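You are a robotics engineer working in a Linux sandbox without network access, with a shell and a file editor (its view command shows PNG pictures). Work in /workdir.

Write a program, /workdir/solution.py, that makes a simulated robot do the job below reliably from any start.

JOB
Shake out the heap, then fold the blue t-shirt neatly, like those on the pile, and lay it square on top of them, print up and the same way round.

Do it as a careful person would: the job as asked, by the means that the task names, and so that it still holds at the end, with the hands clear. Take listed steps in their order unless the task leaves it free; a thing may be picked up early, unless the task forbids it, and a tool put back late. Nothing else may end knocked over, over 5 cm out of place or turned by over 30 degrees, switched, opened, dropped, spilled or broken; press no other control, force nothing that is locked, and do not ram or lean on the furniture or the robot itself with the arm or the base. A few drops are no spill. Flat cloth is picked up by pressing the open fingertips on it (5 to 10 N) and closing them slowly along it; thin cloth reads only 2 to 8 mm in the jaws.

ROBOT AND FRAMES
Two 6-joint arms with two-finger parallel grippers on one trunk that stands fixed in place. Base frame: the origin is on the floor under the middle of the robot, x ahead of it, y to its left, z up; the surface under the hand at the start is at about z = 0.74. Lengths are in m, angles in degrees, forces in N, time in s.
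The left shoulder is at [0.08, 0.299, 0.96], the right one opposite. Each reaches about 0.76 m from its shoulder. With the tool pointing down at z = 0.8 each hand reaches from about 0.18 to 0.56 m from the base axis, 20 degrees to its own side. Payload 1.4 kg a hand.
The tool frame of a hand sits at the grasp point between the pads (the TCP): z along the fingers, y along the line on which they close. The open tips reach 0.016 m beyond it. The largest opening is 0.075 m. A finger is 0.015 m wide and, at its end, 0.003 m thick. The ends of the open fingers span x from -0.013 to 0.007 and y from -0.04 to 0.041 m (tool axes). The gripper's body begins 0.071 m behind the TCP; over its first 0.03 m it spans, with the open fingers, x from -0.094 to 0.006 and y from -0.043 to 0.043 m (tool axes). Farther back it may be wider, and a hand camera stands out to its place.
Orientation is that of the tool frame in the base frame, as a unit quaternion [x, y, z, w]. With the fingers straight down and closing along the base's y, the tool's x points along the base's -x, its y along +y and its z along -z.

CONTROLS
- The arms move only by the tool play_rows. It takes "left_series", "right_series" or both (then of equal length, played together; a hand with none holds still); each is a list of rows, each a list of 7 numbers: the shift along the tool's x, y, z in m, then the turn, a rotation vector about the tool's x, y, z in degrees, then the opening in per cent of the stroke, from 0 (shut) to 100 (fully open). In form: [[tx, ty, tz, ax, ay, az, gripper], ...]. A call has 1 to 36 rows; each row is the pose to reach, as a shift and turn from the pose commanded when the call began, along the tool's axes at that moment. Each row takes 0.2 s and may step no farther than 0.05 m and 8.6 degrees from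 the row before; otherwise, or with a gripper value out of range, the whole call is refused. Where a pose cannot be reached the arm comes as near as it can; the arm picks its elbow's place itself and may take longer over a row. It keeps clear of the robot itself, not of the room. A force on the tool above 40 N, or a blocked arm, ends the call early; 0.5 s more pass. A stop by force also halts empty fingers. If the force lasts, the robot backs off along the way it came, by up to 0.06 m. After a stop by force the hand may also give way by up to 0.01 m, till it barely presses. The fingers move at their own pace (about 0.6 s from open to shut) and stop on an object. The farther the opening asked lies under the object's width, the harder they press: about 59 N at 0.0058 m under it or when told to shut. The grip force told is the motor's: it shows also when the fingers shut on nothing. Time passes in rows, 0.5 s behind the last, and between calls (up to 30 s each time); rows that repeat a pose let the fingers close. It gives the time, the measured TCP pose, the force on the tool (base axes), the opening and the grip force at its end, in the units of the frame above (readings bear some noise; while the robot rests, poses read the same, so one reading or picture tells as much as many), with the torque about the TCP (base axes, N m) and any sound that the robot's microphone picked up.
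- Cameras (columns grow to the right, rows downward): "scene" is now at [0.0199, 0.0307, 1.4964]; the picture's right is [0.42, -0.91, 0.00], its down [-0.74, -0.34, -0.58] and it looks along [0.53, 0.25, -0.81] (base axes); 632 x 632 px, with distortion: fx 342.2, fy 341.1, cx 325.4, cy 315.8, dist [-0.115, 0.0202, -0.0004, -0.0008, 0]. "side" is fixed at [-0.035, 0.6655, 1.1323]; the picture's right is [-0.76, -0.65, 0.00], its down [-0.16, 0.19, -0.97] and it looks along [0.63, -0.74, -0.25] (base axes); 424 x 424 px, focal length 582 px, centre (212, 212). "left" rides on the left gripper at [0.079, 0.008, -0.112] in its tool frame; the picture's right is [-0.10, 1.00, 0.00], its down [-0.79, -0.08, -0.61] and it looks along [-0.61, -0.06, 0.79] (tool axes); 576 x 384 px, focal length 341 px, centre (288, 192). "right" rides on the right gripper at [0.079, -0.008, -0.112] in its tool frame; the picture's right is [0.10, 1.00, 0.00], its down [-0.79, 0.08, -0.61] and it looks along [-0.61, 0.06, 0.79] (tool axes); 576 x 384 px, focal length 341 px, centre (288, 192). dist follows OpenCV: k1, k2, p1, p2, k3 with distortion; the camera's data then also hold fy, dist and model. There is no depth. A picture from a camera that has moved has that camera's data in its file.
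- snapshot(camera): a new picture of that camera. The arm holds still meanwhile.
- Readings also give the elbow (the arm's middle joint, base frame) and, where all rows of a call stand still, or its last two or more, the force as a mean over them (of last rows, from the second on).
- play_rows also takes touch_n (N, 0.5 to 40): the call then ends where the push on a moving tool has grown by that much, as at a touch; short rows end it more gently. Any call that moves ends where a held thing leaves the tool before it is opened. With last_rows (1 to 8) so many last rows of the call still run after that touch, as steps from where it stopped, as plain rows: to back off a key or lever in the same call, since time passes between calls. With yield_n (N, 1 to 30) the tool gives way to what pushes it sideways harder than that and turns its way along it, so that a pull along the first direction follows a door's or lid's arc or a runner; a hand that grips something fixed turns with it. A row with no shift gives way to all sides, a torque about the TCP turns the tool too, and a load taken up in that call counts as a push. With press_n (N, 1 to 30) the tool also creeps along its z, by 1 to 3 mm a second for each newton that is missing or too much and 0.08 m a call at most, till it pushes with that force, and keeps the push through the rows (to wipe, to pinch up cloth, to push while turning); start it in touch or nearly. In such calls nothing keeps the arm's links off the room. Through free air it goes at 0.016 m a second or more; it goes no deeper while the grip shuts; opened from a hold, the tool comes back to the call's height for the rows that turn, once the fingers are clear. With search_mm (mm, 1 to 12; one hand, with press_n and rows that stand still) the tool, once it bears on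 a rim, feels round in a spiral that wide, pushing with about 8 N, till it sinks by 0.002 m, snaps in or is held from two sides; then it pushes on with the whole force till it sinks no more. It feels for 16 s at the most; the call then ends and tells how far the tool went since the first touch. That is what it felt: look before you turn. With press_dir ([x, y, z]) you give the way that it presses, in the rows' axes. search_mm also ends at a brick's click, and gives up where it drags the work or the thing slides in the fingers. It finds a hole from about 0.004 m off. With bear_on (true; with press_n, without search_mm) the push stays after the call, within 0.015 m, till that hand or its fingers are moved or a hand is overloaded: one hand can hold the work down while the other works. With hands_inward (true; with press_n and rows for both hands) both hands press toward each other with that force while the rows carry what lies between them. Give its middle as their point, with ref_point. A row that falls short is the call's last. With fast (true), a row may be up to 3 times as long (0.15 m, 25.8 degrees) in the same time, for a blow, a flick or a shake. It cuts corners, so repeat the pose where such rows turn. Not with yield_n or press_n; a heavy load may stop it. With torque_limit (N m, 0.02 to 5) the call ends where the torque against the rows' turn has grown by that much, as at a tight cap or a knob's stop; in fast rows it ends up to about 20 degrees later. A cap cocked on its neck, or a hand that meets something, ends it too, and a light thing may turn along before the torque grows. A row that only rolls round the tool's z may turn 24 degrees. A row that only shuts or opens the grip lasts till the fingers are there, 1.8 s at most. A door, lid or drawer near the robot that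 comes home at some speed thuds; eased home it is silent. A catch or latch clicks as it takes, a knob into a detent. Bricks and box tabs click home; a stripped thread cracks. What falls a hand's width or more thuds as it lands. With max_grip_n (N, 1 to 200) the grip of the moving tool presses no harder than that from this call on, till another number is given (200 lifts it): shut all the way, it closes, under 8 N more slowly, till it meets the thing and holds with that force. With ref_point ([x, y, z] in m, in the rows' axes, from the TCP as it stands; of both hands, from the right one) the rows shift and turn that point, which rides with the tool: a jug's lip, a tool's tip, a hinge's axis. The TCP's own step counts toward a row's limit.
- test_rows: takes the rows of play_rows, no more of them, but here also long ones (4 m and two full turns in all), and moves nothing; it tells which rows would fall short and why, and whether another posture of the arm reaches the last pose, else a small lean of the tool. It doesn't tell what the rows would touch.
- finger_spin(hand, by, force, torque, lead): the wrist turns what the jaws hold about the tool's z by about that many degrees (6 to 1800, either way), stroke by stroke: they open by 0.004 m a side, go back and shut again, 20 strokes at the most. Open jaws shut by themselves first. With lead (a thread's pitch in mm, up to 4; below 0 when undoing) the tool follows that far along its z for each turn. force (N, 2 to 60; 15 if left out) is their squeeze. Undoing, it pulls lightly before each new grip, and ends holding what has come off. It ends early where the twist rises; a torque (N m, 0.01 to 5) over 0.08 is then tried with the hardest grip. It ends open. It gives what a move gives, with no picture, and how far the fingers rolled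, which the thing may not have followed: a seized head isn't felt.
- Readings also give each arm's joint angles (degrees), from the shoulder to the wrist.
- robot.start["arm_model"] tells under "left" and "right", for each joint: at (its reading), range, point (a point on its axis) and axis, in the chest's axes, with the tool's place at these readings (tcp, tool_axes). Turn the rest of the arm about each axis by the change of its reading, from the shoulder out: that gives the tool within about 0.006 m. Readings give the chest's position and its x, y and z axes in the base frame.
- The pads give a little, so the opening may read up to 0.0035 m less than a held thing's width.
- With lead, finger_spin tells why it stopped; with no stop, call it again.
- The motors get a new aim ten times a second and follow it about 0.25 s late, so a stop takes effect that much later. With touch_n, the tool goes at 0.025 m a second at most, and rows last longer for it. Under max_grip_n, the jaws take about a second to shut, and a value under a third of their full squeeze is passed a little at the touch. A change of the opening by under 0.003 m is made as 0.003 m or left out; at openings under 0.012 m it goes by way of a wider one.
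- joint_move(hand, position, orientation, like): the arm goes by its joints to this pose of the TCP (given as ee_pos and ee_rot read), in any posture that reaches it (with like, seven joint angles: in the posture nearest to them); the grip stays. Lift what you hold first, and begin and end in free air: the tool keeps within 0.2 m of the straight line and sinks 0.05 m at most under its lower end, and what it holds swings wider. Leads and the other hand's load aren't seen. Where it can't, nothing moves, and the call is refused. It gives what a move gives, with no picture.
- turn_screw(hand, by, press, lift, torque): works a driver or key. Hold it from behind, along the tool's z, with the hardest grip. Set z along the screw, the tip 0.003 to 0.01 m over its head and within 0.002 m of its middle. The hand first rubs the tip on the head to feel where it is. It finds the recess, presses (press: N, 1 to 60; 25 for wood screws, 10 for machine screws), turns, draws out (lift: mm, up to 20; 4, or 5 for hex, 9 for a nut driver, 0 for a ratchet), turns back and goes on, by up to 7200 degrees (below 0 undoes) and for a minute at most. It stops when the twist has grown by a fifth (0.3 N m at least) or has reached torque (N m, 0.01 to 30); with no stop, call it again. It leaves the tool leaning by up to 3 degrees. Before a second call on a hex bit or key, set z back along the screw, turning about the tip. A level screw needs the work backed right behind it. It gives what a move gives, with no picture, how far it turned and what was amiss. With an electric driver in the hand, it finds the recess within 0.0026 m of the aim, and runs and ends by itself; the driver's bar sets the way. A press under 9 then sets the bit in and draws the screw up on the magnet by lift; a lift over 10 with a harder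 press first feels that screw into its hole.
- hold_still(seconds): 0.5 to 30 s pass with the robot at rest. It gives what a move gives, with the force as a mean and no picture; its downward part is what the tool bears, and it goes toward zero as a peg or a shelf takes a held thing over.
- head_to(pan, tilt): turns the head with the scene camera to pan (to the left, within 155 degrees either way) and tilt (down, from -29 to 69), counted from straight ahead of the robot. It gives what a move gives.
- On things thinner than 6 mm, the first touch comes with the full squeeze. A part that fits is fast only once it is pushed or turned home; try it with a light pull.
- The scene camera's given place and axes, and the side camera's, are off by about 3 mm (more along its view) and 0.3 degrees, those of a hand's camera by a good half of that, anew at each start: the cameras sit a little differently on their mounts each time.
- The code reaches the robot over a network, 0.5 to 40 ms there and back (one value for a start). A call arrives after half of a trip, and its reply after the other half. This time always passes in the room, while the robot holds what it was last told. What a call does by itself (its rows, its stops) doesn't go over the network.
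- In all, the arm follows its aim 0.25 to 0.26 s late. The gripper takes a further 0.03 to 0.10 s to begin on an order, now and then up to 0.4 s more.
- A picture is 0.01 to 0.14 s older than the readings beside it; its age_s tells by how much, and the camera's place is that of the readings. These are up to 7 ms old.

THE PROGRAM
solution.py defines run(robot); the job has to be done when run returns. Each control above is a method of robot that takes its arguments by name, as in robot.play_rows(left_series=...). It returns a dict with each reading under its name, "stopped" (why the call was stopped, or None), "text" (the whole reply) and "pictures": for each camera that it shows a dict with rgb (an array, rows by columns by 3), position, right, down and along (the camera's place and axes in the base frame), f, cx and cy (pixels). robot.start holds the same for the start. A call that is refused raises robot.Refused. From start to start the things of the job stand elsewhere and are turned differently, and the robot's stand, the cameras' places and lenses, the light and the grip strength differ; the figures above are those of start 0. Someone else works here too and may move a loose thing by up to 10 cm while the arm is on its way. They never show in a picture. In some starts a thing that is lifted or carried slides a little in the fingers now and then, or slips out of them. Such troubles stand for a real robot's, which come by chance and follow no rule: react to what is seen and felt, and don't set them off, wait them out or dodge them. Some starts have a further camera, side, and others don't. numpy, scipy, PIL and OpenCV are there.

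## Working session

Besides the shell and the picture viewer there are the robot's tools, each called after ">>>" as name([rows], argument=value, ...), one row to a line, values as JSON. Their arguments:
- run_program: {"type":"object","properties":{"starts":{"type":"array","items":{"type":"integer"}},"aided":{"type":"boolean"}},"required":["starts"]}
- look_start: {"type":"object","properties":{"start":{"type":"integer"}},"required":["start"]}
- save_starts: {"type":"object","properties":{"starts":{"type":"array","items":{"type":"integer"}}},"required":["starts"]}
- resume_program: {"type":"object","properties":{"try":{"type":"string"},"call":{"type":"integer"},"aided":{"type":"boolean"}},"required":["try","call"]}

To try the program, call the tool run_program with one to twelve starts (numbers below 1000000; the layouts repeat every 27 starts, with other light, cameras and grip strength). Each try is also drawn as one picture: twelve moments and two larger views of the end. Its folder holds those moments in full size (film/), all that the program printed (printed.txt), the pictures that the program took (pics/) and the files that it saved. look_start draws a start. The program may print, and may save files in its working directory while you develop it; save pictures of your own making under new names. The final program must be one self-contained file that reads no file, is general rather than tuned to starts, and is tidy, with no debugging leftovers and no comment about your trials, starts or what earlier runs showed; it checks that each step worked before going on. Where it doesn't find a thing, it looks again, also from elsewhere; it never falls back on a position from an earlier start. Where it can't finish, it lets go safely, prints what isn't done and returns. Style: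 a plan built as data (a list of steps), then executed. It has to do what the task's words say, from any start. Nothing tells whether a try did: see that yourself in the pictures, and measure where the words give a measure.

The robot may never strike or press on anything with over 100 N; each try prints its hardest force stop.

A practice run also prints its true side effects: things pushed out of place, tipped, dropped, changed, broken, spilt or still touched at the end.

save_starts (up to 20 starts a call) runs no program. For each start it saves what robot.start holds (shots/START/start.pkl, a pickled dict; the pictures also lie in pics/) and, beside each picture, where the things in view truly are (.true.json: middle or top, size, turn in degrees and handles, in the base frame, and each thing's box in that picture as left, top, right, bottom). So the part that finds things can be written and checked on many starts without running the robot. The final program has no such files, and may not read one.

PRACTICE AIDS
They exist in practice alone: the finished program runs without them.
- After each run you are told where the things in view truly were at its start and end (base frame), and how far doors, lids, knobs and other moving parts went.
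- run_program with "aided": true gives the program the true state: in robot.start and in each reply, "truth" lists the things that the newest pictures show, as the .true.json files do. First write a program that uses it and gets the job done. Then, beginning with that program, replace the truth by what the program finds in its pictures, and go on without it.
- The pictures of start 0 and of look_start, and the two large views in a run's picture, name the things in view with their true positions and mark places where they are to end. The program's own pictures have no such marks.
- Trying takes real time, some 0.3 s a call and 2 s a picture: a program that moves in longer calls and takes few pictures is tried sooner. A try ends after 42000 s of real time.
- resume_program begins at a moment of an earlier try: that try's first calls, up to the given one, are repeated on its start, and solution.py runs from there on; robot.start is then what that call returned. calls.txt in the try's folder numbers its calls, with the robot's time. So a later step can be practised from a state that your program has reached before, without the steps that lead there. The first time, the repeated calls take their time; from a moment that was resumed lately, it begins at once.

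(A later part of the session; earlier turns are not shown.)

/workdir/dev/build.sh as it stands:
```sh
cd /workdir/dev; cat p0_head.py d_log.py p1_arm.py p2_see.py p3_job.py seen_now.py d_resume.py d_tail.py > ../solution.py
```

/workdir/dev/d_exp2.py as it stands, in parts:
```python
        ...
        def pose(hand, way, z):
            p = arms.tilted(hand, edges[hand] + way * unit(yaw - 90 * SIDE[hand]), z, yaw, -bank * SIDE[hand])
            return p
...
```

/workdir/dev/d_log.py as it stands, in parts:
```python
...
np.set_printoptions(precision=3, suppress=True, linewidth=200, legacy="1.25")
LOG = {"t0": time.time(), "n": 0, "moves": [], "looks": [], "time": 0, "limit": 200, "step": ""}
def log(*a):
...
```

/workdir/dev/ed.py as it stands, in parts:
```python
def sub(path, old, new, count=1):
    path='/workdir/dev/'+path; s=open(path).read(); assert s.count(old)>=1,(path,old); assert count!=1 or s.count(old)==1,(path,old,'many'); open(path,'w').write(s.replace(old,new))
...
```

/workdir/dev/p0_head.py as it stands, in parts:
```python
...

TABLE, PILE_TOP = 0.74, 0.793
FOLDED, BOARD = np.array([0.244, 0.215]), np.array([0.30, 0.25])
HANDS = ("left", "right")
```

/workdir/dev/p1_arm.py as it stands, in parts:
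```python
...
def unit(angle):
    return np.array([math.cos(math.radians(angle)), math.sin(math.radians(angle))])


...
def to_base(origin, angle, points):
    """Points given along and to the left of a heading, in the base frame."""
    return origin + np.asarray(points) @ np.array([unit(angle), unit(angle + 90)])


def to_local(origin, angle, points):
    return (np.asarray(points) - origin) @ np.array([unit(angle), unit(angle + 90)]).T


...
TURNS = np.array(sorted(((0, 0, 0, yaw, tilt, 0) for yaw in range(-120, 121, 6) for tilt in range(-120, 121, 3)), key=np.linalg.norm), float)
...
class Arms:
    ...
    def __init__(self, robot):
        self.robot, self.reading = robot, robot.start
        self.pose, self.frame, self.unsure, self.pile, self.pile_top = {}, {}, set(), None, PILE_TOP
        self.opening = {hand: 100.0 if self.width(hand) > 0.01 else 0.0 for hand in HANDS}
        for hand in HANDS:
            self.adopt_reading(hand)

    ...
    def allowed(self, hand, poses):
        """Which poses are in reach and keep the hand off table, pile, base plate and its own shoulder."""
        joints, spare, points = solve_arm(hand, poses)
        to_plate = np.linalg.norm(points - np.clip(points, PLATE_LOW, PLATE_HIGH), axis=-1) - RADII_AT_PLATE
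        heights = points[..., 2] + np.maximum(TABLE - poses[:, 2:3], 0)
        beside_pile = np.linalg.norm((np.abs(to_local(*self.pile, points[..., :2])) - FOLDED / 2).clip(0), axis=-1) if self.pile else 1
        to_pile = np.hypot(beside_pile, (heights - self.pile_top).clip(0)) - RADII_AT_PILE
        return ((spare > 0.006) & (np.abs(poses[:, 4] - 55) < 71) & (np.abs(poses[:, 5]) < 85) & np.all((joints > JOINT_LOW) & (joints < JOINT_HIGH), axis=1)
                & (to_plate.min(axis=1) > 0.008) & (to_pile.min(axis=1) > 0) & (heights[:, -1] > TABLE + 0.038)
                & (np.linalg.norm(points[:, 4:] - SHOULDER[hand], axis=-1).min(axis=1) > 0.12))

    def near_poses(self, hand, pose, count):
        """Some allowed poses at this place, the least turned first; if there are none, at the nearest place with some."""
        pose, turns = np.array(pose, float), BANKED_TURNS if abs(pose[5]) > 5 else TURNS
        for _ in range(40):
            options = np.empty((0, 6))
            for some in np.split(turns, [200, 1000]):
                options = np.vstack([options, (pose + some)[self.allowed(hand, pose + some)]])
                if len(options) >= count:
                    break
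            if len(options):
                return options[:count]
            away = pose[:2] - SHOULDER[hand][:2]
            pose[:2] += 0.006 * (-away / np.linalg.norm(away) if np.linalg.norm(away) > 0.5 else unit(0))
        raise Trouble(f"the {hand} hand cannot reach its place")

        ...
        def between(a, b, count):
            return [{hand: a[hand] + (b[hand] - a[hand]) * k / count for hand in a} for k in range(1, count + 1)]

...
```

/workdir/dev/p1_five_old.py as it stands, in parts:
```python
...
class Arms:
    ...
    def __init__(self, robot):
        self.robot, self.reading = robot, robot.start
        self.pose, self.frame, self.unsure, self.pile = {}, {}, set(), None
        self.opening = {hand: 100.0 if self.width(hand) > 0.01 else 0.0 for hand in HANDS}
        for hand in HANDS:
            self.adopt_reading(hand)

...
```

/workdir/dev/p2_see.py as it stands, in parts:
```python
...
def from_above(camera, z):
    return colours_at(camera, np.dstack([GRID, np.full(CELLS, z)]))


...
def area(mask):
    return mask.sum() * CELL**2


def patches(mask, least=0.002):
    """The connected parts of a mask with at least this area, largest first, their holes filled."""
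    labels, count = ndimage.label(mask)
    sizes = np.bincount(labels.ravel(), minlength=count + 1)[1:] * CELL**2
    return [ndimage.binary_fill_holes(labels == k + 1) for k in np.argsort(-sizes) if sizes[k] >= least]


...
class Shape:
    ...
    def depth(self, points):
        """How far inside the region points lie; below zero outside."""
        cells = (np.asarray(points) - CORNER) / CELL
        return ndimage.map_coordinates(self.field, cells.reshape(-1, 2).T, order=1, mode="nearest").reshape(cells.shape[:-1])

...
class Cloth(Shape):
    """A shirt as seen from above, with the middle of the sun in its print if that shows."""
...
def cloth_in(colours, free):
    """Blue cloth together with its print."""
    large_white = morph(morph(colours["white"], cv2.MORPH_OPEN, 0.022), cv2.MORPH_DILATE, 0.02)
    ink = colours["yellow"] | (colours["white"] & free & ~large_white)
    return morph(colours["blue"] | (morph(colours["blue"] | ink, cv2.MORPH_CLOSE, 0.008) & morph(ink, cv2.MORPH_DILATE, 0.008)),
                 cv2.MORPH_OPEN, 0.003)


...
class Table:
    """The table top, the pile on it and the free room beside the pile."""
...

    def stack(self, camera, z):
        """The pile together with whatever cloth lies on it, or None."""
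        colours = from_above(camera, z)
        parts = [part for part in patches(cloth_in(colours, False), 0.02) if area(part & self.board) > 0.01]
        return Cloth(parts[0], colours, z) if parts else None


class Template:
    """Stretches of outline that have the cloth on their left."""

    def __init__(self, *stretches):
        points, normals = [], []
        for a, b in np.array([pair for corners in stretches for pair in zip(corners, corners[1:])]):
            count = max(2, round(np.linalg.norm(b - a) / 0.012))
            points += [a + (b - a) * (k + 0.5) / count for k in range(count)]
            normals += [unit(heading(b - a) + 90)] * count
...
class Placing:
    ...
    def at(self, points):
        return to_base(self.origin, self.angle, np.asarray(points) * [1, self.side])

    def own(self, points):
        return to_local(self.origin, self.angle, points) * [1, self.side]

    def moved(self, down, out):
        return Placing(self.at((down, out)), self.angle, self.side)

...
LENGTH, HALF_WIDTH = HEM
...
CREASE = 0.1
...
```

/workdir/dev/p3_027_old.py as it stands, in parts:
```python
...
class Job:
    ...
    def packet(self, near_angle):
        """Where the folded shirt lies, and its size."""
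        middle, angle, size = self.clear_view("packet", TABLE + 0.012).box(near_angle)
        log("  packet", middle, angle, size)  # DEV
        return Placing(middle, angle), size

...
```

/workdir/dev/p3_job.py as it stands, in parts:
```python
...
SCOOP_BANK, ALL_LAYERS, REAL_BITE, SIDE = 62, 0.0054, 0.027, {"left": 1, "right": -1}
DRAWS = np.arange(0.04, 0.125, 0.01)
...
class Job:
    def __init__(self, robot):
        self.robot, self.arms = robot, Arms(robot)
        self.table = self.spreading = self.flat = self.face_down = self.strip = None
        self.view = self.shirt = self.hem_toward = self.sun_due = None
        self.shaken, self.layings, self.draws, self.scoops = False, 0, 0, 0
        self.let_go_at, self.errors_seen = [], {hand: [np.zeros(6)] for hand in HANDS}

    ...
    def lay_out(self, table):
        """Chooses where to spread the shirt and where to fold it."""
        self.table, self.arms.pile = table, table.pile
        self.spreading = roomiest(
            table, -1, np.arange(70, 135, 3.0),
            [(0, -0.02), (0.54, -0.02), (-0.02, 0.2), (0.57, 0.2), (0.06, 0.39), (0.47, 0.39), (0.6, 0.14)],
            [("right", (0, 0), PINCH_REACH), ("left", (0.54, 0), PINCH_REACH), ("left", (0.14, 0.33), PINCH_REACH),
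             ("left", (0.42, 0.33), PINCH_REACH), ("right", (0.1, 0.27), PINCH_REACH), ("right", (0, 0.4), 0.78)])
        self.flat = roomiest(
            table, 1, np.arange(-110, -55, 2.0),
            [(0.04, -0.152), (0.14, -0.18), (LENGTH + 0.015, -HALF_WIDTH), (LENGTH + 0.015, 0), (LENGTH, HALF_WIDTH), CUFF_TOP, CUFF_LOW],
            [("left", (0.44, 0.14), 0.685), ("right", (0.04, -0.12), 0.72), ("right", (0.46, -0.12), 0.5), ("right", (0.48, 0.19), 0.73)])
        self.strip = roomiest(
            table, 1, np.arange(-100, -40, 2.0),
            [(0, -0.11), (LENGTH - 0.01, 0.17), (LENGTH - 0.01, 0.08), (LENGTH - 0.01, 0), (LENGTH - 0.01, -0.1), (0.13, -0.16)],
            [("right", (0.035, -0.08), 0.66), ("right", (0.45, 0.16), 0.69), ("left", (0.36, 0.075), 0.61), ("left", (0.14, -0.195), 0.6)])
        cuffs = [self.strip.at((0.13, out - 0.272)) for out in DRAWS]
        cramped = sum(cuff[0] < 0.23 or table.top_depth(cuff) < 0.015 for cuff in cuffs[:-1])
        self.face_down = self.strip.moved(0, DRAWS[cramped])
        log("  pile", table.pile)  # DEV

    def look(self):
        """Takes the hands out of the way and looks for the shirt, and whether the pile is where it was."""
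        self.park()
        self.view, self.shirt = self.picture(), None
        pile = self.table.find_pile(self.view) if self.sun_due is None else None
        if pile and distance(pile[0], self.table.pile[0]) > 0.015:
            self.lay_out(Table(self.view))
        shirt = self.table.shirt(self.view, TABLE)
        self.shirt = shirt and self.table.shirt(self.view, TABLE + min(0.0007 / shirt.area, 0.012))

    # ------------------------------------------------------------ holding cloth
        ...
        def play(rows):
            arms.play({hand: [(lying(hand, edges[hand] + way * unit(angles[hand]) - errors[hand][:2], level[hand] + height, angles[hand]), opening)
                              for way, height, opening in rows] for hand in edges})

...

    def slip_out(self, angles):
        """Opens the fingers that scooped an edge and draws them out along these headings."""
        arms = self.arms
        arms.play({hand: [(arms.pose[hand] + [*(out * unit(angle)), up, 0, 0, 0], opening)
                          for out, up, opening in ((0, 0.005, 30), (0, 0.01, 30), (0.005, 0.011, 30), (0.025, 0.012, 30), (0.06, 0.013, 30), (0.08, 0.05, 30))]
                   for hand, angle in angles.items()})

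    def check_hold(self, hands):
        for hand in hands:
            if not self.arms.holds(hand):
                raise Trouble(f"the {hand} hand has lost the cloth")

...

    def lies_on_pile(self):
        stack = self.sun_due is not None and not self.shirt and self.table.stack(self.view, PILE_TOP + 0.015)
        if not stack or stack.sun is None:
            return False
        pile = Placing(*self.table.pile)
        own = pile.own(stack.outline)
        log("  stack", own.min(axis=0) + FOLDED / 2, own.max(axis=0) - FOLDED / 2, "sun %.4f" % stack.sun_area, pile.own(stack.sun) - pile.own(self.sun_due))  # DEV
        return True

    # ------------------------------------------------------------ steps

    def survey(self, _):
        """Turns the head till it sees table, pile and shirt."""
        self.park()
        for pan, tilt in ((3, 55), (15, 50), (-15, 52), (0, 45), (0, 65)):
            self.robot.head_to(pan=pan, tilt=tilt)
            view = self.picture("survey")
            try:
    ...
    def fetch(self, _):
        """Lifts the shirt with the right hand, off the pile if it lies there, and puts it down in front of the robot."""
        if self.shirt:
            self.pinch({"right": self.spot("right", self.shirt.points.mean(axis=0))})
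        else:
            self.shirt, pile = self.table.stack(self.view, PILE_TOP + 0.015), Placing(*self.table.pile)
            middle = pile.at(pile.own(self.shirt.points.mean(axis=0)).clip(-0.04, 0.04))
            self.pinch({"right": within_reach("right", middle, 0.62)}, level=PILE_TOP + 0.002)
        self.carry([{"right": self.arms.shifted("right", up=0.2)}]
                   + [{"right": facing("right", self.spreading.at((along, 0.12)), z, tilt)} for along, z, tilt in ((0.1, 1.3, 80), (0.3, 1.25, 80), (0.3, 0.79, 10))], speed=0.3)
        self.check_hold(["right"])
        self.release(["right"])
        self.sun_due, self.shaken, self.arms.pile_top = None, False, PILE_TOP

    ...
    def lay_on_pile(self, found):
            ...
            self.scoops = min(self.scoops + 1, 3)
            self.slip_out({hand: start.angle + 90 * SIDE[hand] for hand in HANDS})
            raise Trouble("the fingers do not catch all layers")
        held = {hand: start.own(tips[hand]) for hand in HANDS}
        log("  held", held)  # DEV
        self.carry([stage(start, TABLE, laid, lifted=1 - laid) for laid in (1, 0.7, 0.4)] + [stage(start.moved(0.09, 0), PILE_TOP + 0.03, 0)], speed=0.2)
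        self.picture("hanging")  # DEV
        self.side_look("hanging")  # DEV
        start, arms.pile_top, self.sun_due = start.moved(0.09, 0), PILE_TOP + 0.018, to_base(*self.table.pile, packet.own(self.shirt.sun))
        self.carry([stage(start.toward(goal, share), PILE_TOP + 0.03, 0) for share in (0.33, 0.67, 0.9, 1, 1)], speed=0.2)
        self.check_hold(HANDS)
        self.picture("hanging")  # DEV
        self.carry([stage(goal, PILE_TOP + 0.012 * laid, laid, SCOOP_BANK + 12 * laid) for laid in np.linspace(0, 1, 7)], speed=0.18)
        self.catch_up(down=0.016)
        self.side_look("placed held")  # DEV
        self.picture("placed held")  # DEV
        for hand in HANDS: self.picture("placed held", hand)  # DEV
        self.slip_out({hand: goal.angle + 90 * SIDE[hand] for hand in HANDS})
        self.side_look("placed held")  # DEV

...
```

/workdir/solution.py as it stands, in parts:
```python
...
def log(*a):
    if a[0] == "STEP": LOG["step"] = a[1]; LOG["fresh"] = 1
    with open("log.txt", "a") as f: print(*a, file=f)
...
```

```bash
cd /workdir; cp dev/p3_job.py dev/p3_034_old.py; cp dev/p1_arm.py dev/p1_034_old.py; cat > tmp/e.py <<'E'
exec(open('/workdir/dev/ed.py').read())
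sub('p1_arm.py',"BANKED_TURNS if abs(pose[5]) > 5 else TURNS","BANKED_TURNS if pose[5] else TURNS")
sub('p1_arm.py',"self.pose, self.frame, self.unsure, self.pile, self.pile_top = {}, {}, set(), None, PILE_TOP","self.pose, self.frame, self.unsure, self.pile = {}, {}, set(), None")
sub('p1_arm.py',"(heights - self.pile_top).clip(0)","(heights - STACK_TOP).clip(0)")
sub('p0_head.py',"TABLE, PILE_TOP = 0.74, 0.793","TABLE, PILE_TOP, STACK_TOP = 0.74, 0.793, 0.811")
sub('p3_job.py',"self.sun_due, self.shaken, self.arms.pile_top = None, False, PILE_TOP","self.sun_due, self.shaken = None, False")
sub('p3_job.py',"start, arms.pile_top, self.sun_due = start.moved(0.09, 0), PILE_TOP + 0.018, to_base(*self.table.pile, packet.own(self.shirt.sun))",
 "start = start.moved(0.09, 0)\n        self.bare_pile, self.sun_due = self.table.stack(self.view), to_base(*self.table.pile, packet.own(self.shirt.sun))")
sub('p3_job.py',"self.view = self.shirt = self.hem_toward = self.sun_due = None","self.view = self.shirt = self.hem_toward = self.bare_pile = self.sun_due = None")
sub('p3_job.py',"self.table.stack(self.view, PILE_TOP + 0.015), Placing","self.table.stack(self.view), Placing")
between('p2_see.py',"    def stack(self, camera, z):","class Template:",'''    def stack(self, camera):
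        """The pile together with whatever cloth lies on it, or None."""
        colours = from_above(camera, STACK_TOP)
        parts = [part for part in patches(cloth_in(colours, False), 0.02) if area(part & self.board) > 0.01]
        return Cloth(parts[0], colours, STACK_TOP) if parts else None


''')
between('p3_job.py',"    def lies_on_pile(self):","    # ------------------------------------------------------------ steps",'''    def lies_on_pile(self):
        stack = self.sun_due is not None and not self.shirt and self.table.stack(self.view)
        if not stack or not 0.0045 < stack.sun_area < 0.008:
            return False
        added = stack.outline[self.bare_pile.depth(stack.outline) < -0.006] if self.bare_pile else stack.outline
        overhang = (np.abs(to_local(*self.table.pile, added)) - FOLDED / 2).max(initial=0)
        log("  stack overhang %.3f sun %.4f" % (overhang, stack.sun_area), to_local(self.sun_due, self.table.pile[1], stack.sun))  # DEV
        return True  # DEV
        return overhang < 0.027 and np.abs(to_local(self.sun_due, self.table.pile[1], stack.sun)).max() < 0.022

''')
sub('p3_job.py','''        self.face_down = self.strip.moved(0, DRAWS[cramped])
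''','''        hem_room = table.free.depth(self.strip.at((LENGTH + 0.015, DRAWS[cramped] + CREASE)))
        self.face_down = self.strip.moved(np.clip(hem_room, -0.035, 0), DRAWS[cramped])
''')
sub('p3_job.py','''            self.lay_out(Table(self.view))
        shirt = self.table.shirt''','''            self.lay_out(Table(self.view))
        elif pile:
            self.table.pile = pile
        shirt = self.table.shirt''')
between('p3_job.py',"    def slip_out(self, angles):","    def check_hold",'''    def slip_out(self, angles, up=0.012):
        """Opens the fingers that scooped an edge, raises them a little and draws them out along these headings."""
        arms = self.arms
        arms.play({hand: [(arms.pose[hand] + [*(out * unit(angle)), height, 0, 0, 0], opening)
                          for out, height, opening in ((0, up / 2, 0), (0, up, 30), (0, up, 30), (0.005, up, 30), (0.025, up, 30), (0.06, up, 30), (0.08, up + 0.04, 30))]
                   for hand, angle in angles.items()})

''')
sub('p3_job.py',"self.slip_out({hand: goal.angle + 90 * SIDE[hand] for hand in HANDS})","self.slip_out({hand: goal.angle + 90 * SIDE[hand] for hand in HANDS}, up=0.027)")
E
python3 tmp/e.py && sh dev/build.sh && grep -n "def stack" -A8 solution.py && python3 dev/mock2.py 0,7,8,13,15,23,25 2>&1 | cut -c1-600; cat dev/ed.py; ls keep/survey
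```

```text
567:    def stack(self, camera):
568-        """The pile together with whatever cloth lies on it, or None."""
569-        colours = from_above(camera, STACK_TOP)
570-        parts = [part for part in patches(cloth_in(colours, False), 0.02) if area(part & self.board) > 0.01]
571-        return Cloth(parts[0], colours, STACK_TOP) if parts else None
572-
573-
574-class Template:
575-    """Stretches of outline that have the cloth on their left."""
survey ok 2s cpu0.5 d0 a6 g35 | far ok 15s cpu0.2 d0 a27 g35 | near ok 15s cpu0.2 d0 a13 g35 | closer ok 9s cpu0.1 d0 a3 g35 | half ok 24s cpu0.3 d0 a19 g34 | turn ok 18s cpu0.1 d0 a6 g35 | pile ok 25s cpu0.3 d0 a6 g35 | LAYOUT 0 flat [0.46 0.38] -88.0 down [0.51 0.35] -76.0 strip [0.41 0.33] -76.0 pile [ 0.5 -0.3] 5
survey ok 2s cpu0.5 d0 a0 g35 | far ok 15s cpu0.3 d0 a30 g35 | near ok 15s cpu0.2 d0 a13 g35 | closer ok 9s cpu0.1 d0 a3 g35 | half ok 24s cpu0.3 d0 a19 g34 | turn ok 17s cpu0.1 d0 a6 g35 | pile ok 25s cpu0.4 d0 a8 g35 | LAYOUT 7 flat [0.45 0.38] -86.0 down [0.49 0.36] -74.0 strip [0.4  0.34] -74.0 pile [ 0.48 -0.28] 12
survey ok 2s cpu0.4 d0 a6 g35 | far ok 17s cpu0.9 d30 a60 g35 | near ok 16s cpu0.6 d0 a51 g35 | closer ok 9s cpu0.1 d0 a9 g35 | half ok 24s cpu0.4 d0 a30 g35 | turn ok 16s cpu0.2 d0 a8 g35 | pile ok 28s cpu0.4 d15 a18 g35 | LAYOUT 8 flat [0.36 0.45] -72.0 down [0.43 0.44] -68.0 strip [0.36 0.38] -68.0 pile [ 0.7  -0.13] 33
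survey ok 2s cpu0.5 d0 a6 g35 | far ok 17s cpu0.9 d24 a60 g35 | near ok 16s cpu0.6 d0 a48 g35 | closer ok 9s cpu0.1 d0 a12 g35 | half ok 23s cpu0.4 d0 a25 g35 | turn ok 16s cpu0.2 d0 a6 g35 | pile ok 29s cpu0.7 d15 a42 g35 | LAYOUT 13 flat [0.36 0.45] -72.0 down [0.44 0.43] -70.0 strip [0.37 0.37] -70.0 pile [ 0.72 -0.14] 45
survey ok 2s cpu0.5 d0 a0 g35 | far ok 17s cpu0.8 d24 a60 g35 | near ok 16s cpu0.6 d0 a48 g35 | closer ok 9s cpu0.1 d0 a11 g35 | half ok 24s cpu0.5 d0 a25 g35 | turn ok 16s cpu0.2 d0 a6 g35 | pile ok 30s cpu1.2 d30 a25 g35 | LAYOUT 15 flat [0.36 0.46] -72.0 down [0.44 0.43] -70.0 strip [0.37 0.37] -70.0 pile [ 0.75 -0.14] 59
survey ok 2s cpu0.5 d0 a0 g35 | far ok 17s cpu1.0 d36 a60 g35 | near ok 16s cpu0.6 d0 a54 g35 | closer ok 9s cpu0.2 d0 a12 g35 | half ok 26s cpu0.8 d182 a67 g35 | turn ok 16s cpu0.2 d0 a6 g35 | pile ok 29s cpu0.6 d15 a27 g35 | LAYOUT 23 flat [0.36 0.46] -72.0 down [0.42 0.45] -66.0 strip [0.35 0.38] -66.0 pile [ 0.73 -0.09] 35
Traceback (most recent call last):
  File "/workdir/dev/mock2.py", line 74, in <module>
    step('survey',lambda:job.survey(0)); g['LOG']['tag']='x'; job.look()
    ~~~~^^^^^^^^^^^^^^^^^^^^^^^^^^^^^^^
  File "/workdir/dev/mock2.py", line 66, in step
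    try: f(); res='ok'
         ~^^
  File "/workdir/dev/mock2.py", line 74, in <lambda>
    step('survey',lambda:job.survey(0)); g['LOG']['tag']='x'; job.look()
                         ~~~~~~~~~~^^^
  File "/workdir/solution.py", line 1126, in survey
    if self.table.shirt(view, TABLE):
       ^^^^^^^^^^^^^^^^
AttributeError: 'Fake' object has no attribute 'shirt'
def sub(path, old, new, count=1):
    path='/workdir/dev/'+path; s=open(path).read(); assert s.count(old)>=1,(path,old); assert count!=1 or s.count(old)==1,(path,old,'many'); open(path,'w').write(s.replace(old,new))
def between(path, a, b, new):
    path='/workdir/dev/'+path; s=open(path).read(); i=s.index(a); j=s.index(b,i) if b else len(s); open(path,'w').write(s[:i]+new+s[j:])
0.json
0.png
1.json
1.png
10.json
10.png
11.json
11.png
13.json
13.png
15.json
15.png
16.json
16.png
2.json
2.png
21.json
21.png
23.json
23.png
3.json
3.png
4.json
4.png
5.json
5.png
6.json
6.png
7.json
7.png
8.json
8.png
9.json
9.png
```

```bash
cd /workdir; python3 dev/mock2.py 8,23 far near half 2>&1 | cut -c1-200 | head -120
```

```text
survey ok 2s cpu0.5 d0 a6 g35 | far ok 17s cpu0.8 d30 a60 g35 | 
    l [  0.16   0.3    1.12 -68.     5.    15.  ] [ 0.03  0.    0.   42.   42.    6.  ] 0.312
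    r [  0.33  -0.11   1.12 112.     5.   -15.  ] [  0.   0.   0.   0.   0. -12.] 0.312
    r [  0.64   0.02   0.82 112.     5.   -15.  ] [  0.   0.   0.   0.   6. -18.] 0.279
    r [  0.7    0.04   0.75 112.     5.   -15.  ] [  0.      0.      0.015   6.     -6.    -36.   ] 0.267
    r [  0.7    0.04   0.76 118.    -1.   -51.  ] [0.    0.    0.015 0.    0.    0.   ] 0.265
near ok 16s cpu0.5 d0 a51 g35 | 
    r [  0.46  -0.06   0.81 111.88   5.    16.  ] [ 0.  0.  0. -6.  6. -6.] 0.163
    r [  0.5   -0.04   0.81 111.88   5.    22.  ] [  0.   0.   0.   0.   0. -24.] 0.143
    r [  0.54  -0.02   0.81 111.88   5.    28.  ] [  0.   0.   0.   0.   6. -36.] 0.173
    l [  0.48   0.29   0.8  -68.12   5.   -32.39] [ 0.  0.  0.  6.  6. 12.] 0.193
    r [  0.57  -0.01   0.79 111.88   5.    32.39] [  0.   0.   0.   0.   0. -48.] 0.193
    l [  0.5    0.3    0.76 -68.12   5.   -34.  ] [ 0.  0.  0.  0.  0. 18.] 0.190
    r [  0.58  -0.01   0.76 111.88   5.    34.  ] [  0.   0.   0. -12.  12. -48.] 0.190
    l [  0.54   0.31   0.78 -68.12   5.   -16.  ] [0. 0. 0. 0. 6. 6.] 0.209
    r [  0.62   0.01   0.78  99.88  17.   -14.  ] [  0.   0.   0.   0.   0. -12.] 0.209
    l [  0.55   0.32   0.82 -68.12   5.   -16.  ] [ 0.  0.  0.  0.  0. 12.] 0.202
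    r [  0.63   0.01   0.82  99.88  17.   -14.  ] [  0.   0.   0.   0.   6. -12.] 0.202
closer ok 9s cpu0.1 d0 a9 g35 | half ok 24s cpu0.3 d0 a30 g35 | 
    r [ 0.41  0.03  0.72 38.   15.    0.  ] [ 0.  0.  0.  0. 12.  0.] 0.036
    r [ 0.25  0.31  0.71 60.   20.    0.  ] [ 0.  0.  0. 24. 18.  0.] 0.084
    r [ 0.25  0.31  0.71 60.   20.    0.  ] [ 0.  0.  0. 24. 18.  0.] 0.084
    r [ 0.22  0.36  0.76 84.   38.    0.  ] [ 0.  0.  0. 12.  9.  0.] 0.095
    l [ 0.61 -0.01  0.78  3.   25.    0.  ] [ 0.  0.  0. -6. 12.  0.] 0.035
    l [ 0.61 -0.02  0.82  3.   25.    0.  ] [ 0.  0.  0. -6. 15.  0.] 0.040
    r [ 0.46 -0.09  0.89 38.   15.   36.  ] [ 0.  0.  0. -6.  6.  0.] 0.036
turn ok 16s cpu0.1 d0 a8 g35 | pile ok 28s cpu0.3 d15 a18 g35 | LAYOUT 8 flat [0.36 0.45] -72.0 down [0.43 0.44] -68.0 strip [0.36 0.38] -68.0 pile [ 0.7  -0.13] 33
survey ok 2s cpu0.4 d0 a0 g35 | far ok 17s cpu0.9 d36 a60 g35 | 
    l [  0.15   0.3    1.12 -66.     5.    15.  ] [ 0.036  0.     0.    42.    42.     6.   ] 0.309
    r [  0.33  -0.1    1.12 114.     5.   -15.  ] [  0.   0.   0.   0.   0. -12.] 0.309
    r [  0.56   0.     0.9  114.     5.   -15.  ] [ 0.  0.  0.  0.  6. -6.] 0.276
    r [  0.64   0.04   0.82 114.     5.   -15.  ] [  0.   0.   0.   0.   0. -24.] 0.263
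    r [  0.7    0.06   0.75 114.     5.   -15.  ] [  0.     0.     0.03   0.     0.   -42.  ] 0.273
    r [  0.7    0.06   0.77 114.     5.   -57.  ] [0.    0.    0.015 0.    0.    0.   ] 0.272
near ok 16s cpu0.5 d0 a54 g35 | 
    l [  0.21   0.2    0.76 -66.     5.   -10.  ] [ 0.  0.  0. -6. -6.  0.] 0.134
    r [  0.46  -0.04   0.81 114.     5.    16.  ] [  0.   0.   0.   0.   0. -12.] 0.138
    r [  0.5   -0.02   0.82 114.     5.    22.  ] [  0.   0.   0.   0.   6. -24.] 0.161
    r [  0.54  -0.     0.81 114.     5.    28.  ] [  0.   0.   0. -12.  18. -36.] 0.205
    l [  0.48   0.31   0.8  -66.     5.   -32.39] [ 0.  0.  0.  6.  6. 12.] 0.218
    r [  0.57   0.01   0.79 114.     5.    32.39] [  0.   0.   0. -12.  12. -48.] 0.218
    l [  0.5    0.31   0.76 -66.     5.   -34.  ] [ 0.  0.  0.  0. 12. 12.] 0.215
    r [  0.59   0.01   0.76 114.     5.    34.  ] [  0.   0.   0.   0.   0. -54.] 0.215
    l [  0.53   0.33   0.78 -66.    17.   -22.  ] [0. 0. 0. 6. 6. 6.] 0.236
    r [  0.62   0.03   0.78 114.     5.   -20.  ] [  0.   0.   0.   0.   0. -12.] 0.236
    l [  0.54   0.34   0.82 -66.    17.   -22.  ] [ 0.  0.  0.  0.  6. 12.] 0.240
    r [  0.63   0.03   0.82 114.     5.   -20.  ] [  0.   0.   0.   0.   6. -12.] 0.240
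closer ok 9s cpu0.1 d0 a12 g35 | half ok 26s cpu0.7 d182 a67 g35 | 
    l [ 0.53  0.13  0.72  5.   25.    0.  ] [ 0.  0.  0. -6. -6.  0.] 0.035
    r [ 0.41  0.05  0.72 40.   15.    0.  ] [0. 0. 0. 0. 9. 0.] 0.035
    r [ 0.24  0.32  0.71 62.   20.    0.  ] [ 0.  0.  0. 24. 18.  0.] 0.085
    r [ 0.24  0.32  0.71 62.   20.    0.  ] [ 0.  0.  0. 24. 18.  0.] 0.085
    r [ 0.21  0.36  0.76 86.   38.    0.  ] [-0.018 -0.181  0.    66.    12.     0.   ] 0.215
    r [ 0.23  0.32  0.84 81.4  35.7   3.  ] [0. 0. 0. 0. 6. 6.] 0.095
    l [ 0.65  0.03  0.78  5.   31.    0.  ] [ 0.  0.  0.  0. 12.  0.] 0.131
    l [ 0.66  0.03  0.82  5.   31.    0.  ] [ 0.  0.  0.  0. 15.  0.] 0.126
turn ok 16s cpu0.1 d0 a6 g35 | pile ok 29s cpu0.4 d15 a27 g35 | LAYOUT 23 flat [0.36 0.46] -72.0 down [0.42 0.45] -66.0 strip [0.35 0.38] -66.0 pile [ 0.73 -0.09] 35
```

```bash
cd /workdir; cat > tmp/e.py <<'E'
exec(open('/workdir/dev/ed.py').read())
sub('p1_arm.py',"if np.linalg.norm(away) > 0.5 else unit(0))","if np.linalg.norm(away) > 0.5 and pose[0] > 0.24 else unit(0))")
sub('d_log.py','"limit": 200','"limit": 240')
E
python3 tmp/e.py && sh dev/build.sh && python3 dev/mock2.py 23,2,6 all 2>&1 | cut -c1-900
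```

```text
survey ok 2s cpu0.5 d0 a0 g35 | fetch ok 13s cpu0.1 d0 a36 g35 | shake ok 16s cpu0.1 d18 a69 g35 | spread ok 30s cpu0.4 d30 a33 g35 | hem1 ok 32s cpu0.4 d30 a51 g35 | swing ok 16s cpu0.3 d0 a51 g35 | back ok 18s cpu1.1 d48 a71 g35 | far ok 17s cpu1.0 d36 a60 g35 | near ok 16s cpu0.5 d0 a54 g35 | closer ok 9s cpu0.1 d0 a12 g35 | half ok 24s cpu0.4 d12 a30 g35 | turn ok 16s cpu0.1 d0 a6 g35 | pile ok 28s cpu0.4 d15 a27 g35 | LAYOUT 23 flat [0.36 0.46] -72.0 down [0.42 0.45] -66.0 strip [0.35 0.38] -66.0 pile [ 0.73 -0.09] 35
survey ok 2s cpu0.5 d0 a6 g35 | fetch ok 13s cpu0.1 d0 a24 g35 | shake ok 16s cpu0.1 d6 a84 g35 | spread ok 32s cpu0.4 d6 a84 g35 | hem1 ok 32s cpu0.4 d0 a47 g35 | swing ok 16s cpu0.3 d0 a45 g35 | back ok 16s cpu0.5 d6 a60 g35 | far ok 15s cpu0.4 d0 a35 g35 | near ok 16s cpu0.5 d0 a36 g35 | closer ok 9s cpu0.1 d0 a3 g35 | half ok 24s cpu0.4 d0 a19 g34 | turn ok 18s cpu0.2 d0 a6 g35 | pile ok 25s cpu0.5 d0 a13 g35 | LAYOUT 2 flat [0.44 0.36] -90.0 down [0.47 0.34] -76.0 strip [0.41 0.33] -76.0 pile [ 0.43 -0.32] -23
survey ok 2s cpu0.5 d0 a10 g35 | fetch ok 13s cpu0.2 d0 a24 g35 | shake ok 16s cpu0.2 d6 a81 g35 | spread ok 31s cpu0.5 d0 a18 g35 | hem1 ok 32s cpu0.5 d0 a45 g34 | swing ok 16s cpu0.4 d0 a46 g35 | back ok 18s cpu0.6 d12 a75 g35 | far ok 15s cpu0.4 d0 a35 g35 | near ok 16s cpu0.5 d0 a36 g35 | closer ok 9s cpu0.2 d0 a3 g35 | half ok 24s cpu0.5 d0 a19 g34 | turn ok 18s cpu0.3 d0 a6 g35 | pile ok 25s cpu0.6 d0 a8 g35 | LAYOUT 6 flat [0.43 0.37] -88.0 down [0.47 0.34] -76.0 strip [0.41 0.33] -76.0 pile [ 0.44 -0.33] -18
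```

>>> run_program(starts=[164,168,174,175,176,177,179,180,181,182,185,187], aided=true)

```text
start 164: the program ran to its end; ended at 340 s after 193 calls; force stops 1, the hardest at 40 N; side effects: none; picture: runs/035_start164/film.png
truly, at the start (base frame, m): blue t-shirt middle [0.448, 0.26, 0.777], its own corners (two of the hem, then the upper outer ends) [[0.38, 0.248, 0.742], [0.425, 0.278, 0.742], [0.559, 0.27, 0.741], [0.434, 0.197, 0.745]], the middle of its top edge [0.482, 0.253, 0.797], 16% lying open; folded blue t-shirt middle [0.433, -0.323, 0.783], turned -113.0 degrees; folded blue t-shirt middle [0.429, -0.315, 0.762], turned -116.0 degrees; shirt board middle [0.424, -0.318, 0.746], turned -114.0 degrees
truly, at the end (base frame, m): blue t-shirt middle [0.42, -0.307, 0.811], its own corners (two of the hem, then the upper outer ends) [[0.539, -0.282, 0.798], [0.485, -0.369, 0.795], [0.379, -0.328, 0.802], [0.403, -0.338, 0.824]], the middle of its top edge [0.522, -0.349, 0.795], 27% lying open; folded blue t-shirt middle [0.433, -0.323, 0.783], turned -113.0 degrees; folded blue t-shirt middle [0.429, -0.315, 0.762], turned -116.0 degrees; shirt board middle [0.424, -0.318, 0.746], turned -114.0 degrees
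Could not lay it on the pile: stopped in row 6 (right hand): the force on the tool passed its limit at 40 N (the readings are from after the stop); the commanded pose is now the measured one.
Could not lay it on the pile: the fingers do not catch all layers.
Could not lay it on the pile: the fingers do not catch all layers.

start 168: the program ran to its end; ended at 197 s after 129 calls; force stops 0; side effects: none; picture: runs/035_start168/film.png
truly, at the start (base frame, m): blue t-shirt middle [0.47, 0.261, 0.775], its own corners (two of the hem, then the upper outer ends) [[0.475, 0.342, 0.742], [0.493, 0.266, 0.741], [0.372, 0.244, 0.741], [0.543, 0.322, 0.743]], the middle of its top edge [0.417, 0.17, 0.741], 17% lying open; folded blue t-shirt middle [0.441, -0.328, 0.783], turned -109.0 degrees; folded blue t-shirt middle [0.437, -0.321, 0.762], turned -111.0 degrees; shirt board middle [0.431, -0.323, 0.746], turned -110.0 degrees
truly, at the end (base frame, m): blue t-shirt middle [0.43, -0.317, 0.809], its own corners (two of the hem, then the upper outer ends) [[0.533, -0.286, 0.795], [0.503, -0.39, 0.812], [0.415, -0.336, 0.798], [0.419, -0.321, 0.799]], the middle of its top edge [0.54, -0.345, 0.795], 28% lying open; folded blue t-shirt middle [0.441, -0.328, 0.783], turned -109.0 degrees; folded blue t-shirt middle [0.437, -0.321, 0.762], turned -111.0 degrees; shirt board middle [0.431, -0.323, 0.746], turned -110.0 degrees

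start 174: the program ran to its end; ended at 262 s after 152 calls; force stops 0; side effects: none; picture: runs/035_start174/film.png
truly, at the start (base frame, m): blue t-shirt middle [0.498, 0.26, 0.777], its own corners (two of the hem, then the upper outer ends) [[0.43, 0.248, 0.742], [0.475, 0.277, 0.742], [0.609, 0.27, 0.741], [0.484, 0.197, 0.745]], the middle of its top edge [0.532, 0.253, 0.797], 16% lying open; folded blue t-shirt middle [0.468, -0.272, 0.783], turned -76.0 degrees; folded blue t-shirt middle [0.461, -0.268, 0.762], turned -79.0 degrees; shirt board middle [0.458, -0.273, 0.746], turned -77.0 degrees
truly, at the end (base frame, m): blue t-shirt middle [0.407, 0.216, 0.749], its own corners (two of the hem, then the upper outer ends) [[0.431, 0.018, 0.744], [0.371, 0.003, 0.742], [0.273, 0.374, 0.743], [0.638, 0.265, 0.748]], the middle of its top edge [0.391, 0.41, 0.742], 62% lying open; folded blue t-shirt middle [0.468, -0.272, 0.783], turned -76.0 degrees

start 175: the program ran to its end; ended at 282 s after 178 calls; force stops 2, the hardest at 40 N; side effects: none; picture: runs/035_start175/film.png
truly, at the start (base frame, m): blue t-shirt middle [0.383, 0.284, 0.777], its own corners (two of the hem, then the upper outer ends) [[0.423, 0.341, 0.742], [0.412, 0.288, 0.742], [0.312, 0.199, 0.741], [0.348, 0.339, 0.745]], the middle of its top edge [0.355, 0.265, 0.797], 17% lying open
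truly, at the end (base frame, m): blue t-shirt middle [0.716, -0.134, 0.809], its own corners (two of the hem, then the upper outer ends) [[0.766, -0.035, 0.802], [0.824, -0.079, 0.804], [0.729, -0.188, 0.799], [0.739, -0.15, 0.812]], the middle of its top edge [0.779, -0.057, 0.81], 27% lying open
Could not lay it on the pile: stopped in row 6 (right hand): the force on the tool passed its limit at 40 N (the readings are from after the stop); the commanded pose is now the measured one.
Could not lay it on the pile: the fingers do not catch all layers.
Could not lay it on the pile: stopped in row 6 (right hand): the force on the tool passed its limit at 40 N (the readings are from after the stop); the commanded pose is now the measured one.

start 176: the program ran to its end; ended at 315 s after 184 calls; force stops 0; side effects: none; picture: runs/035_start176/film.png
truly, at the start (base frame, m): blue t-shirt middle [0.47, 0.311, 0.775], its own corners (two of the hem, then the upper outer ends) [[0.475, 0.391, 0.742], [0.493, 0.316, 0.741], [0.372, 0.294, 0.741], [0.543, 0.372, 0.743]], the middle of its top edge [0.417, 0.22, 0.741], 17% lying open; folded blue t-shirt middle [0.394, -0.287, 0.783], turned -90.0 degrees; folded blue t-shirt middle [0.388, -0.282, 0.762], turned -92.0 degrees; shirt board middle [0.383, -0.286, 0.746], turned -91.0 degrees
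truly, at the end (base frame, m): blue t-shirt middle [0.394, 0.037, 0.752], its own corners (two of the hem, then the upper outer ends) [[0.579, 0.002, 0.741], [0.611, 0.1, 0.747], [0.246, 0.163, 0.75], [0.352, -0.009, 0.748]], the middle of its top edge [0.289, 0.007, 0.742], 61% lying open; folded blue t-shirt middle [0.394, -0.287, 0.783], turned -90.0 degrees; folded blue t-shirt middle [0.388, -0.282, 0.762], turned -92.0 degrees; shirt board middle [0.383, -0.286, 0.746], turned -91.0 degrees

start 177: the program ran to its end; ended at 260 s after 156 calls; force stops 0; side effects: none; picture: runs/035_start177/film.png
truly, at the start (base frame, m): blue t-shirt middle [0.383, 0.284, 0.777], its own corners (two of the hem, then the upper outer ends) [[0.423, 0.341, 0.742], [0.412, 0.288, 0.742], [0.312, 0.199, 0.741], [0.348, 0.339, 0.745]], the middle of its top edge [0.355, 0.265, 0.797], 17% lying open; folded blue t-shirt middle [0.723, -0.145, 0.762], turned -34.0 degrees; shirt board middle [0.724, -0.151, 0.746], turned -33.0 degrees; folded blue t-shirt middle [0.73, -0.143, 0.783], turned -31.0 degrees
truly, at the end (base frame, m): blue t-shirt middle [0.333, 0.225, 0.749], its own corners (two of the hem, then the upper outer ends) [[0.374, -0.045, 0.742], [0.504, 0.127, 0.742], [0.314, 0.444, 0.748], [0.481, 0.236, 0.741]], the middle of its top edge [0.286, 0.401, 0.745], 45% lying open

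start 179: the program ran to its end; ended at 321 s after 201 calls; force stops 3, the hardest at 40 N; side effects: none; picture: runs/035_start179/film.png
truly, at the start (base frame, m): blue t-shirt middle [0.5, 0.278, 0.775], its own corners (two of the hem, then the upper outer ends) [[0.496, 0.198, 0.742], [0.477, 0.274, 0.741], [0.598, 0.295, 0.741], [0.427, 0.218, 0.743]], the middle of its top edge [0.553, 0.37, 0.741], 17% lying open; folded blue t-shirt middle [0.472, -0.29, 0.783], turned -78.0 degrees; folded blue t-shirt middle [0.465, -0.286, 0.762], turned -80.0 degrees; shirt board middle [0.462, -0.291, 0.746], turned -79.0 degrees
truly, at the end (base frame, m): blue t-shirt middle [0.462, -0.297, 0.808], its own corners (two of the hem, then the upper outer ends) [[0.559, -0.223, 0.801], [0.577, -0.318, 0.805], [0.457, -0.321, 0.799], [0.436, -0.316, 0.818]], the middle of its top edge [0.574, -0.285, 0.801], 27% lying open; folded blue t-shirt middle [0.472, -0.29, 0.783], turned -78.0 degrees; folded blue t-shirt middle [0.465, -0.286, 0.762], turned -80.0 degrees; shirt board middle [0.462, -0.291, 0.746], turned -79.0 degrees
Could not lay it on the pile: stopped in row 4 (right hand): the force on the tool passed its limit at 40 N (the readings are from after the stop); the commanded pose is now the measured one.
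Could not lay it on the pile: stopped in row 4 (right hand): the force on the tool passed its limit at 40 N (the readings are from after the stop); the commanded pose is now the measured one.
Could not lay it on the pile: stopped in row 6 (right hand): the force on the tool passed its limit at 40 N (the readings are from after the stop); the commanded pose is now the measured one.

start 180: the program ran to its end; ended at 233 s after 139 calls; force stops 0; side effects: none; picture: runs/035_start180/film.png
truly, at the start (base frame, m): blue t-shirt middle [0.47, 0.311, 0.775], its own corners (two of the hem, then the upper outer ends) [[0.475, 0.391, 0.742], [0.493, 0.316, 0.741], [0.372, 0.294, 0.741], [0.543, 0.372, 0.743]], the middle of its top edge [0.417, 0.22, 0.741], 17% lying open; folded blue t-shirt middle [0.397, -0.284, 0.783], turned -90.0 degrees; folded blue t-shirt middle [0.391, -0.279, 0.762], turned -93.0 degrees; shirt board middle [0.387, -0.283, 0.746], turned -91.0 degrees
truly, at the end (base frame, m): blue t-shirt middle [0.392, -0.286, 0.809], its own corners (two of the hem, then the upper outer ends) [[0.506, -0.229, 0.795], [0.487, -0.306, 0.808], [0.373, -0.3, 0.798], [0.36, -0.292, 0.814]], the middle of its top edge [0.508, -0.277, 0.795], 28% lying open; folded blue t-shirt middle [0.397, -0.284, 0.783], turned -90.0 degrees; folded blue t-shirt middle [0.391, -0.278, 0.762], turned -93.0 degrees; shirt board middle [0.387, -0.283, 0.746], turned -91.0 degrees

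start 181: the program ran to its end; ended at 249 s after 157 calls; force stops 0; side effects: none; picture: runs/035_start181/film.png
truly, at the start (base frame, m): blue t-shirt middle [0.5, 0.278, 0.775], its own corners (two of the hem, then the upper outer ends) [[0.496, 0.198, 0.742], [0.477, 0.274, 0.741], [0.598, 0.295, 0.741], [0.427, 0.218, 0.743]], the middle of its top edge [0.553, 0.37, 0.741], 17% lying open; folded blue t-shirt middle [0.465, -0.294, 0.783], turned -89.0 degrees; folded blue t-shirt middle [0.459, -0.289, 0.762], turned -91.0 degrees; shirt board middle [0.455, -0.293, 0.746], turned -90.0 degrees
truly, at the end (base frame, m): blue t-shirt middle [0.465, -0.308, 0.812], its own corners (two of the hem, then the upper outer ends) [[0.542, -0.25, 0.795], [0.563, -0.353, 0.799], [0.475, -0.293, 0.798], [0.458, -0.33, 0.804]], the middle of its top edge [0.559, -0.323, 0.795], 25% lying open; folded blue t-shirt middle [0.465, -0.294, 0.783], turned -89.0 degrees

start 182: the program ran to its end; ended at 267 s after 142 calls; force stops 2, the hardest at 52 N; side effects: none; picture: runs/035_start182/film.png
truly, at the start (base frame, m): blue t-shirt middle [0.448, 0.31, 0.777], its own corners (two of the hem, then the upper outer ends) [[0.38, 0.298, 0.742], [0.425, 0.327, 0.742], [0.559, 0.32, 0.741], [0.434, 0.247, 0.745]], the middle of its top edge [0.482, 0.303, 0.797], 16% lying open; folded blue t-shirt middle [0.437, -0.294, 0.783], turned -93.0 degrees; folded blue t-shirt middle [0.431, -0.288, 0.762], turned -95.0 degrees; shirt board middle [0.426, -0.292, 0.746], turned -94.0 degrees
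truly, at the end (base frame, m): blue t-shirt middle [0.322, 0.188, 0.754], its own corners (two of the hem, then the upper outer ends) [[0.333, 0.417, 0.746], [0.289, 0.405, 0.746], [0.435, 0.14, 0.747], [0.409, 0.098, 0.749]], the middle of its top edge [0.275, -0.024, 0.767], 33% lying open; folded blue t-shirt middle [0.437, -0.294, 0.783], turned -93.0 degrees; folded blue t-shirt middle [0.431, -0.288, 0.762], turned -95.0 degrees; shirt board middle [0.426, -0.292, 0.746], turned -94.0 degrees
Could not turn it on its back: stopped in row 6 (left hand): the force on the tool passed its limit at 40 N (the readings are from after the stop); the commanded pose is now the measured one.
Could not turn it on its back: stopped in row 7 (left hand): the force on the tool passed its limit at 52 N (the readings are from after the stop); the commanded pose is now the measured one.

start 185: the program ran to its end; ended at 220 s after 139 calls; force stops 0; side effects: none; picture: runs/035_start185/film.png
truly, at the start (base frame, m): blue t-shirt middle [0.383, 0.284, 0.777], its own corners (two of the hem, then the upper outer ends) [[0.423, 0.341, 0.742], [0.412, 0.288, 0.742], [0.312, 0.199, 0.741], [0.348, 0.339, 0.745]], the middle of its top edge [0.355, 0.265, 0.797], 17% lying open
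truly, at the end (base frame, m): blue t-shirt middle [0.718, -0.105, 0.81], its own corners (two of the hem, then the upper outer ends) [[0.777, -0.026, 0.804], [0.818, -0.106, 0.808], [0.723, -0.127, 0.799], [0.707, -0.123, 0.802]], the middle of its top edge [0.806, -0.041, 0.802], 28% lying open

start 187: the program ran to its end; ended at 245 s after 144 calls; force stops 0; side effects: none; picture: runs/035_start187/film.png
truly, at the start (base frame, m): blue t-shirt middle [0.383, 0.284, 0.777], its own corners (two of the hem, then the upper outer ends) [[0.423, 0.341, 0.742], [0.412, 0.288, 0.742], [0.312, 0.199, 0.741], [0.348, 0.339, 0.745]], the middle of its top edge [0.355, 0.265, 0.797], 17% lying open; folded blue t-shirt middle [0.698, -0.127, 0.762], turned -39.0 degrees; shirt board middle [0.698, -0.134, 0.746], turned -38.0 degrees; folded blue t-shirt middle [0.706, -0.126, 0.783], turned -37.0 degrees
truly, at the end (base frame, m): blue t-shirt middle [0.343, 0.199, 0.755], its own corners (two of the hem, then the upper outer ends) [[0.381, 0.09, 0.742], [0.321, 0.009, 0.747], [0.517, 0.101, 0.748], [0.275, 0.415, 0.744]], the middle of its top edge [0.371, 0.325, 0.742], 41% lying open
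```

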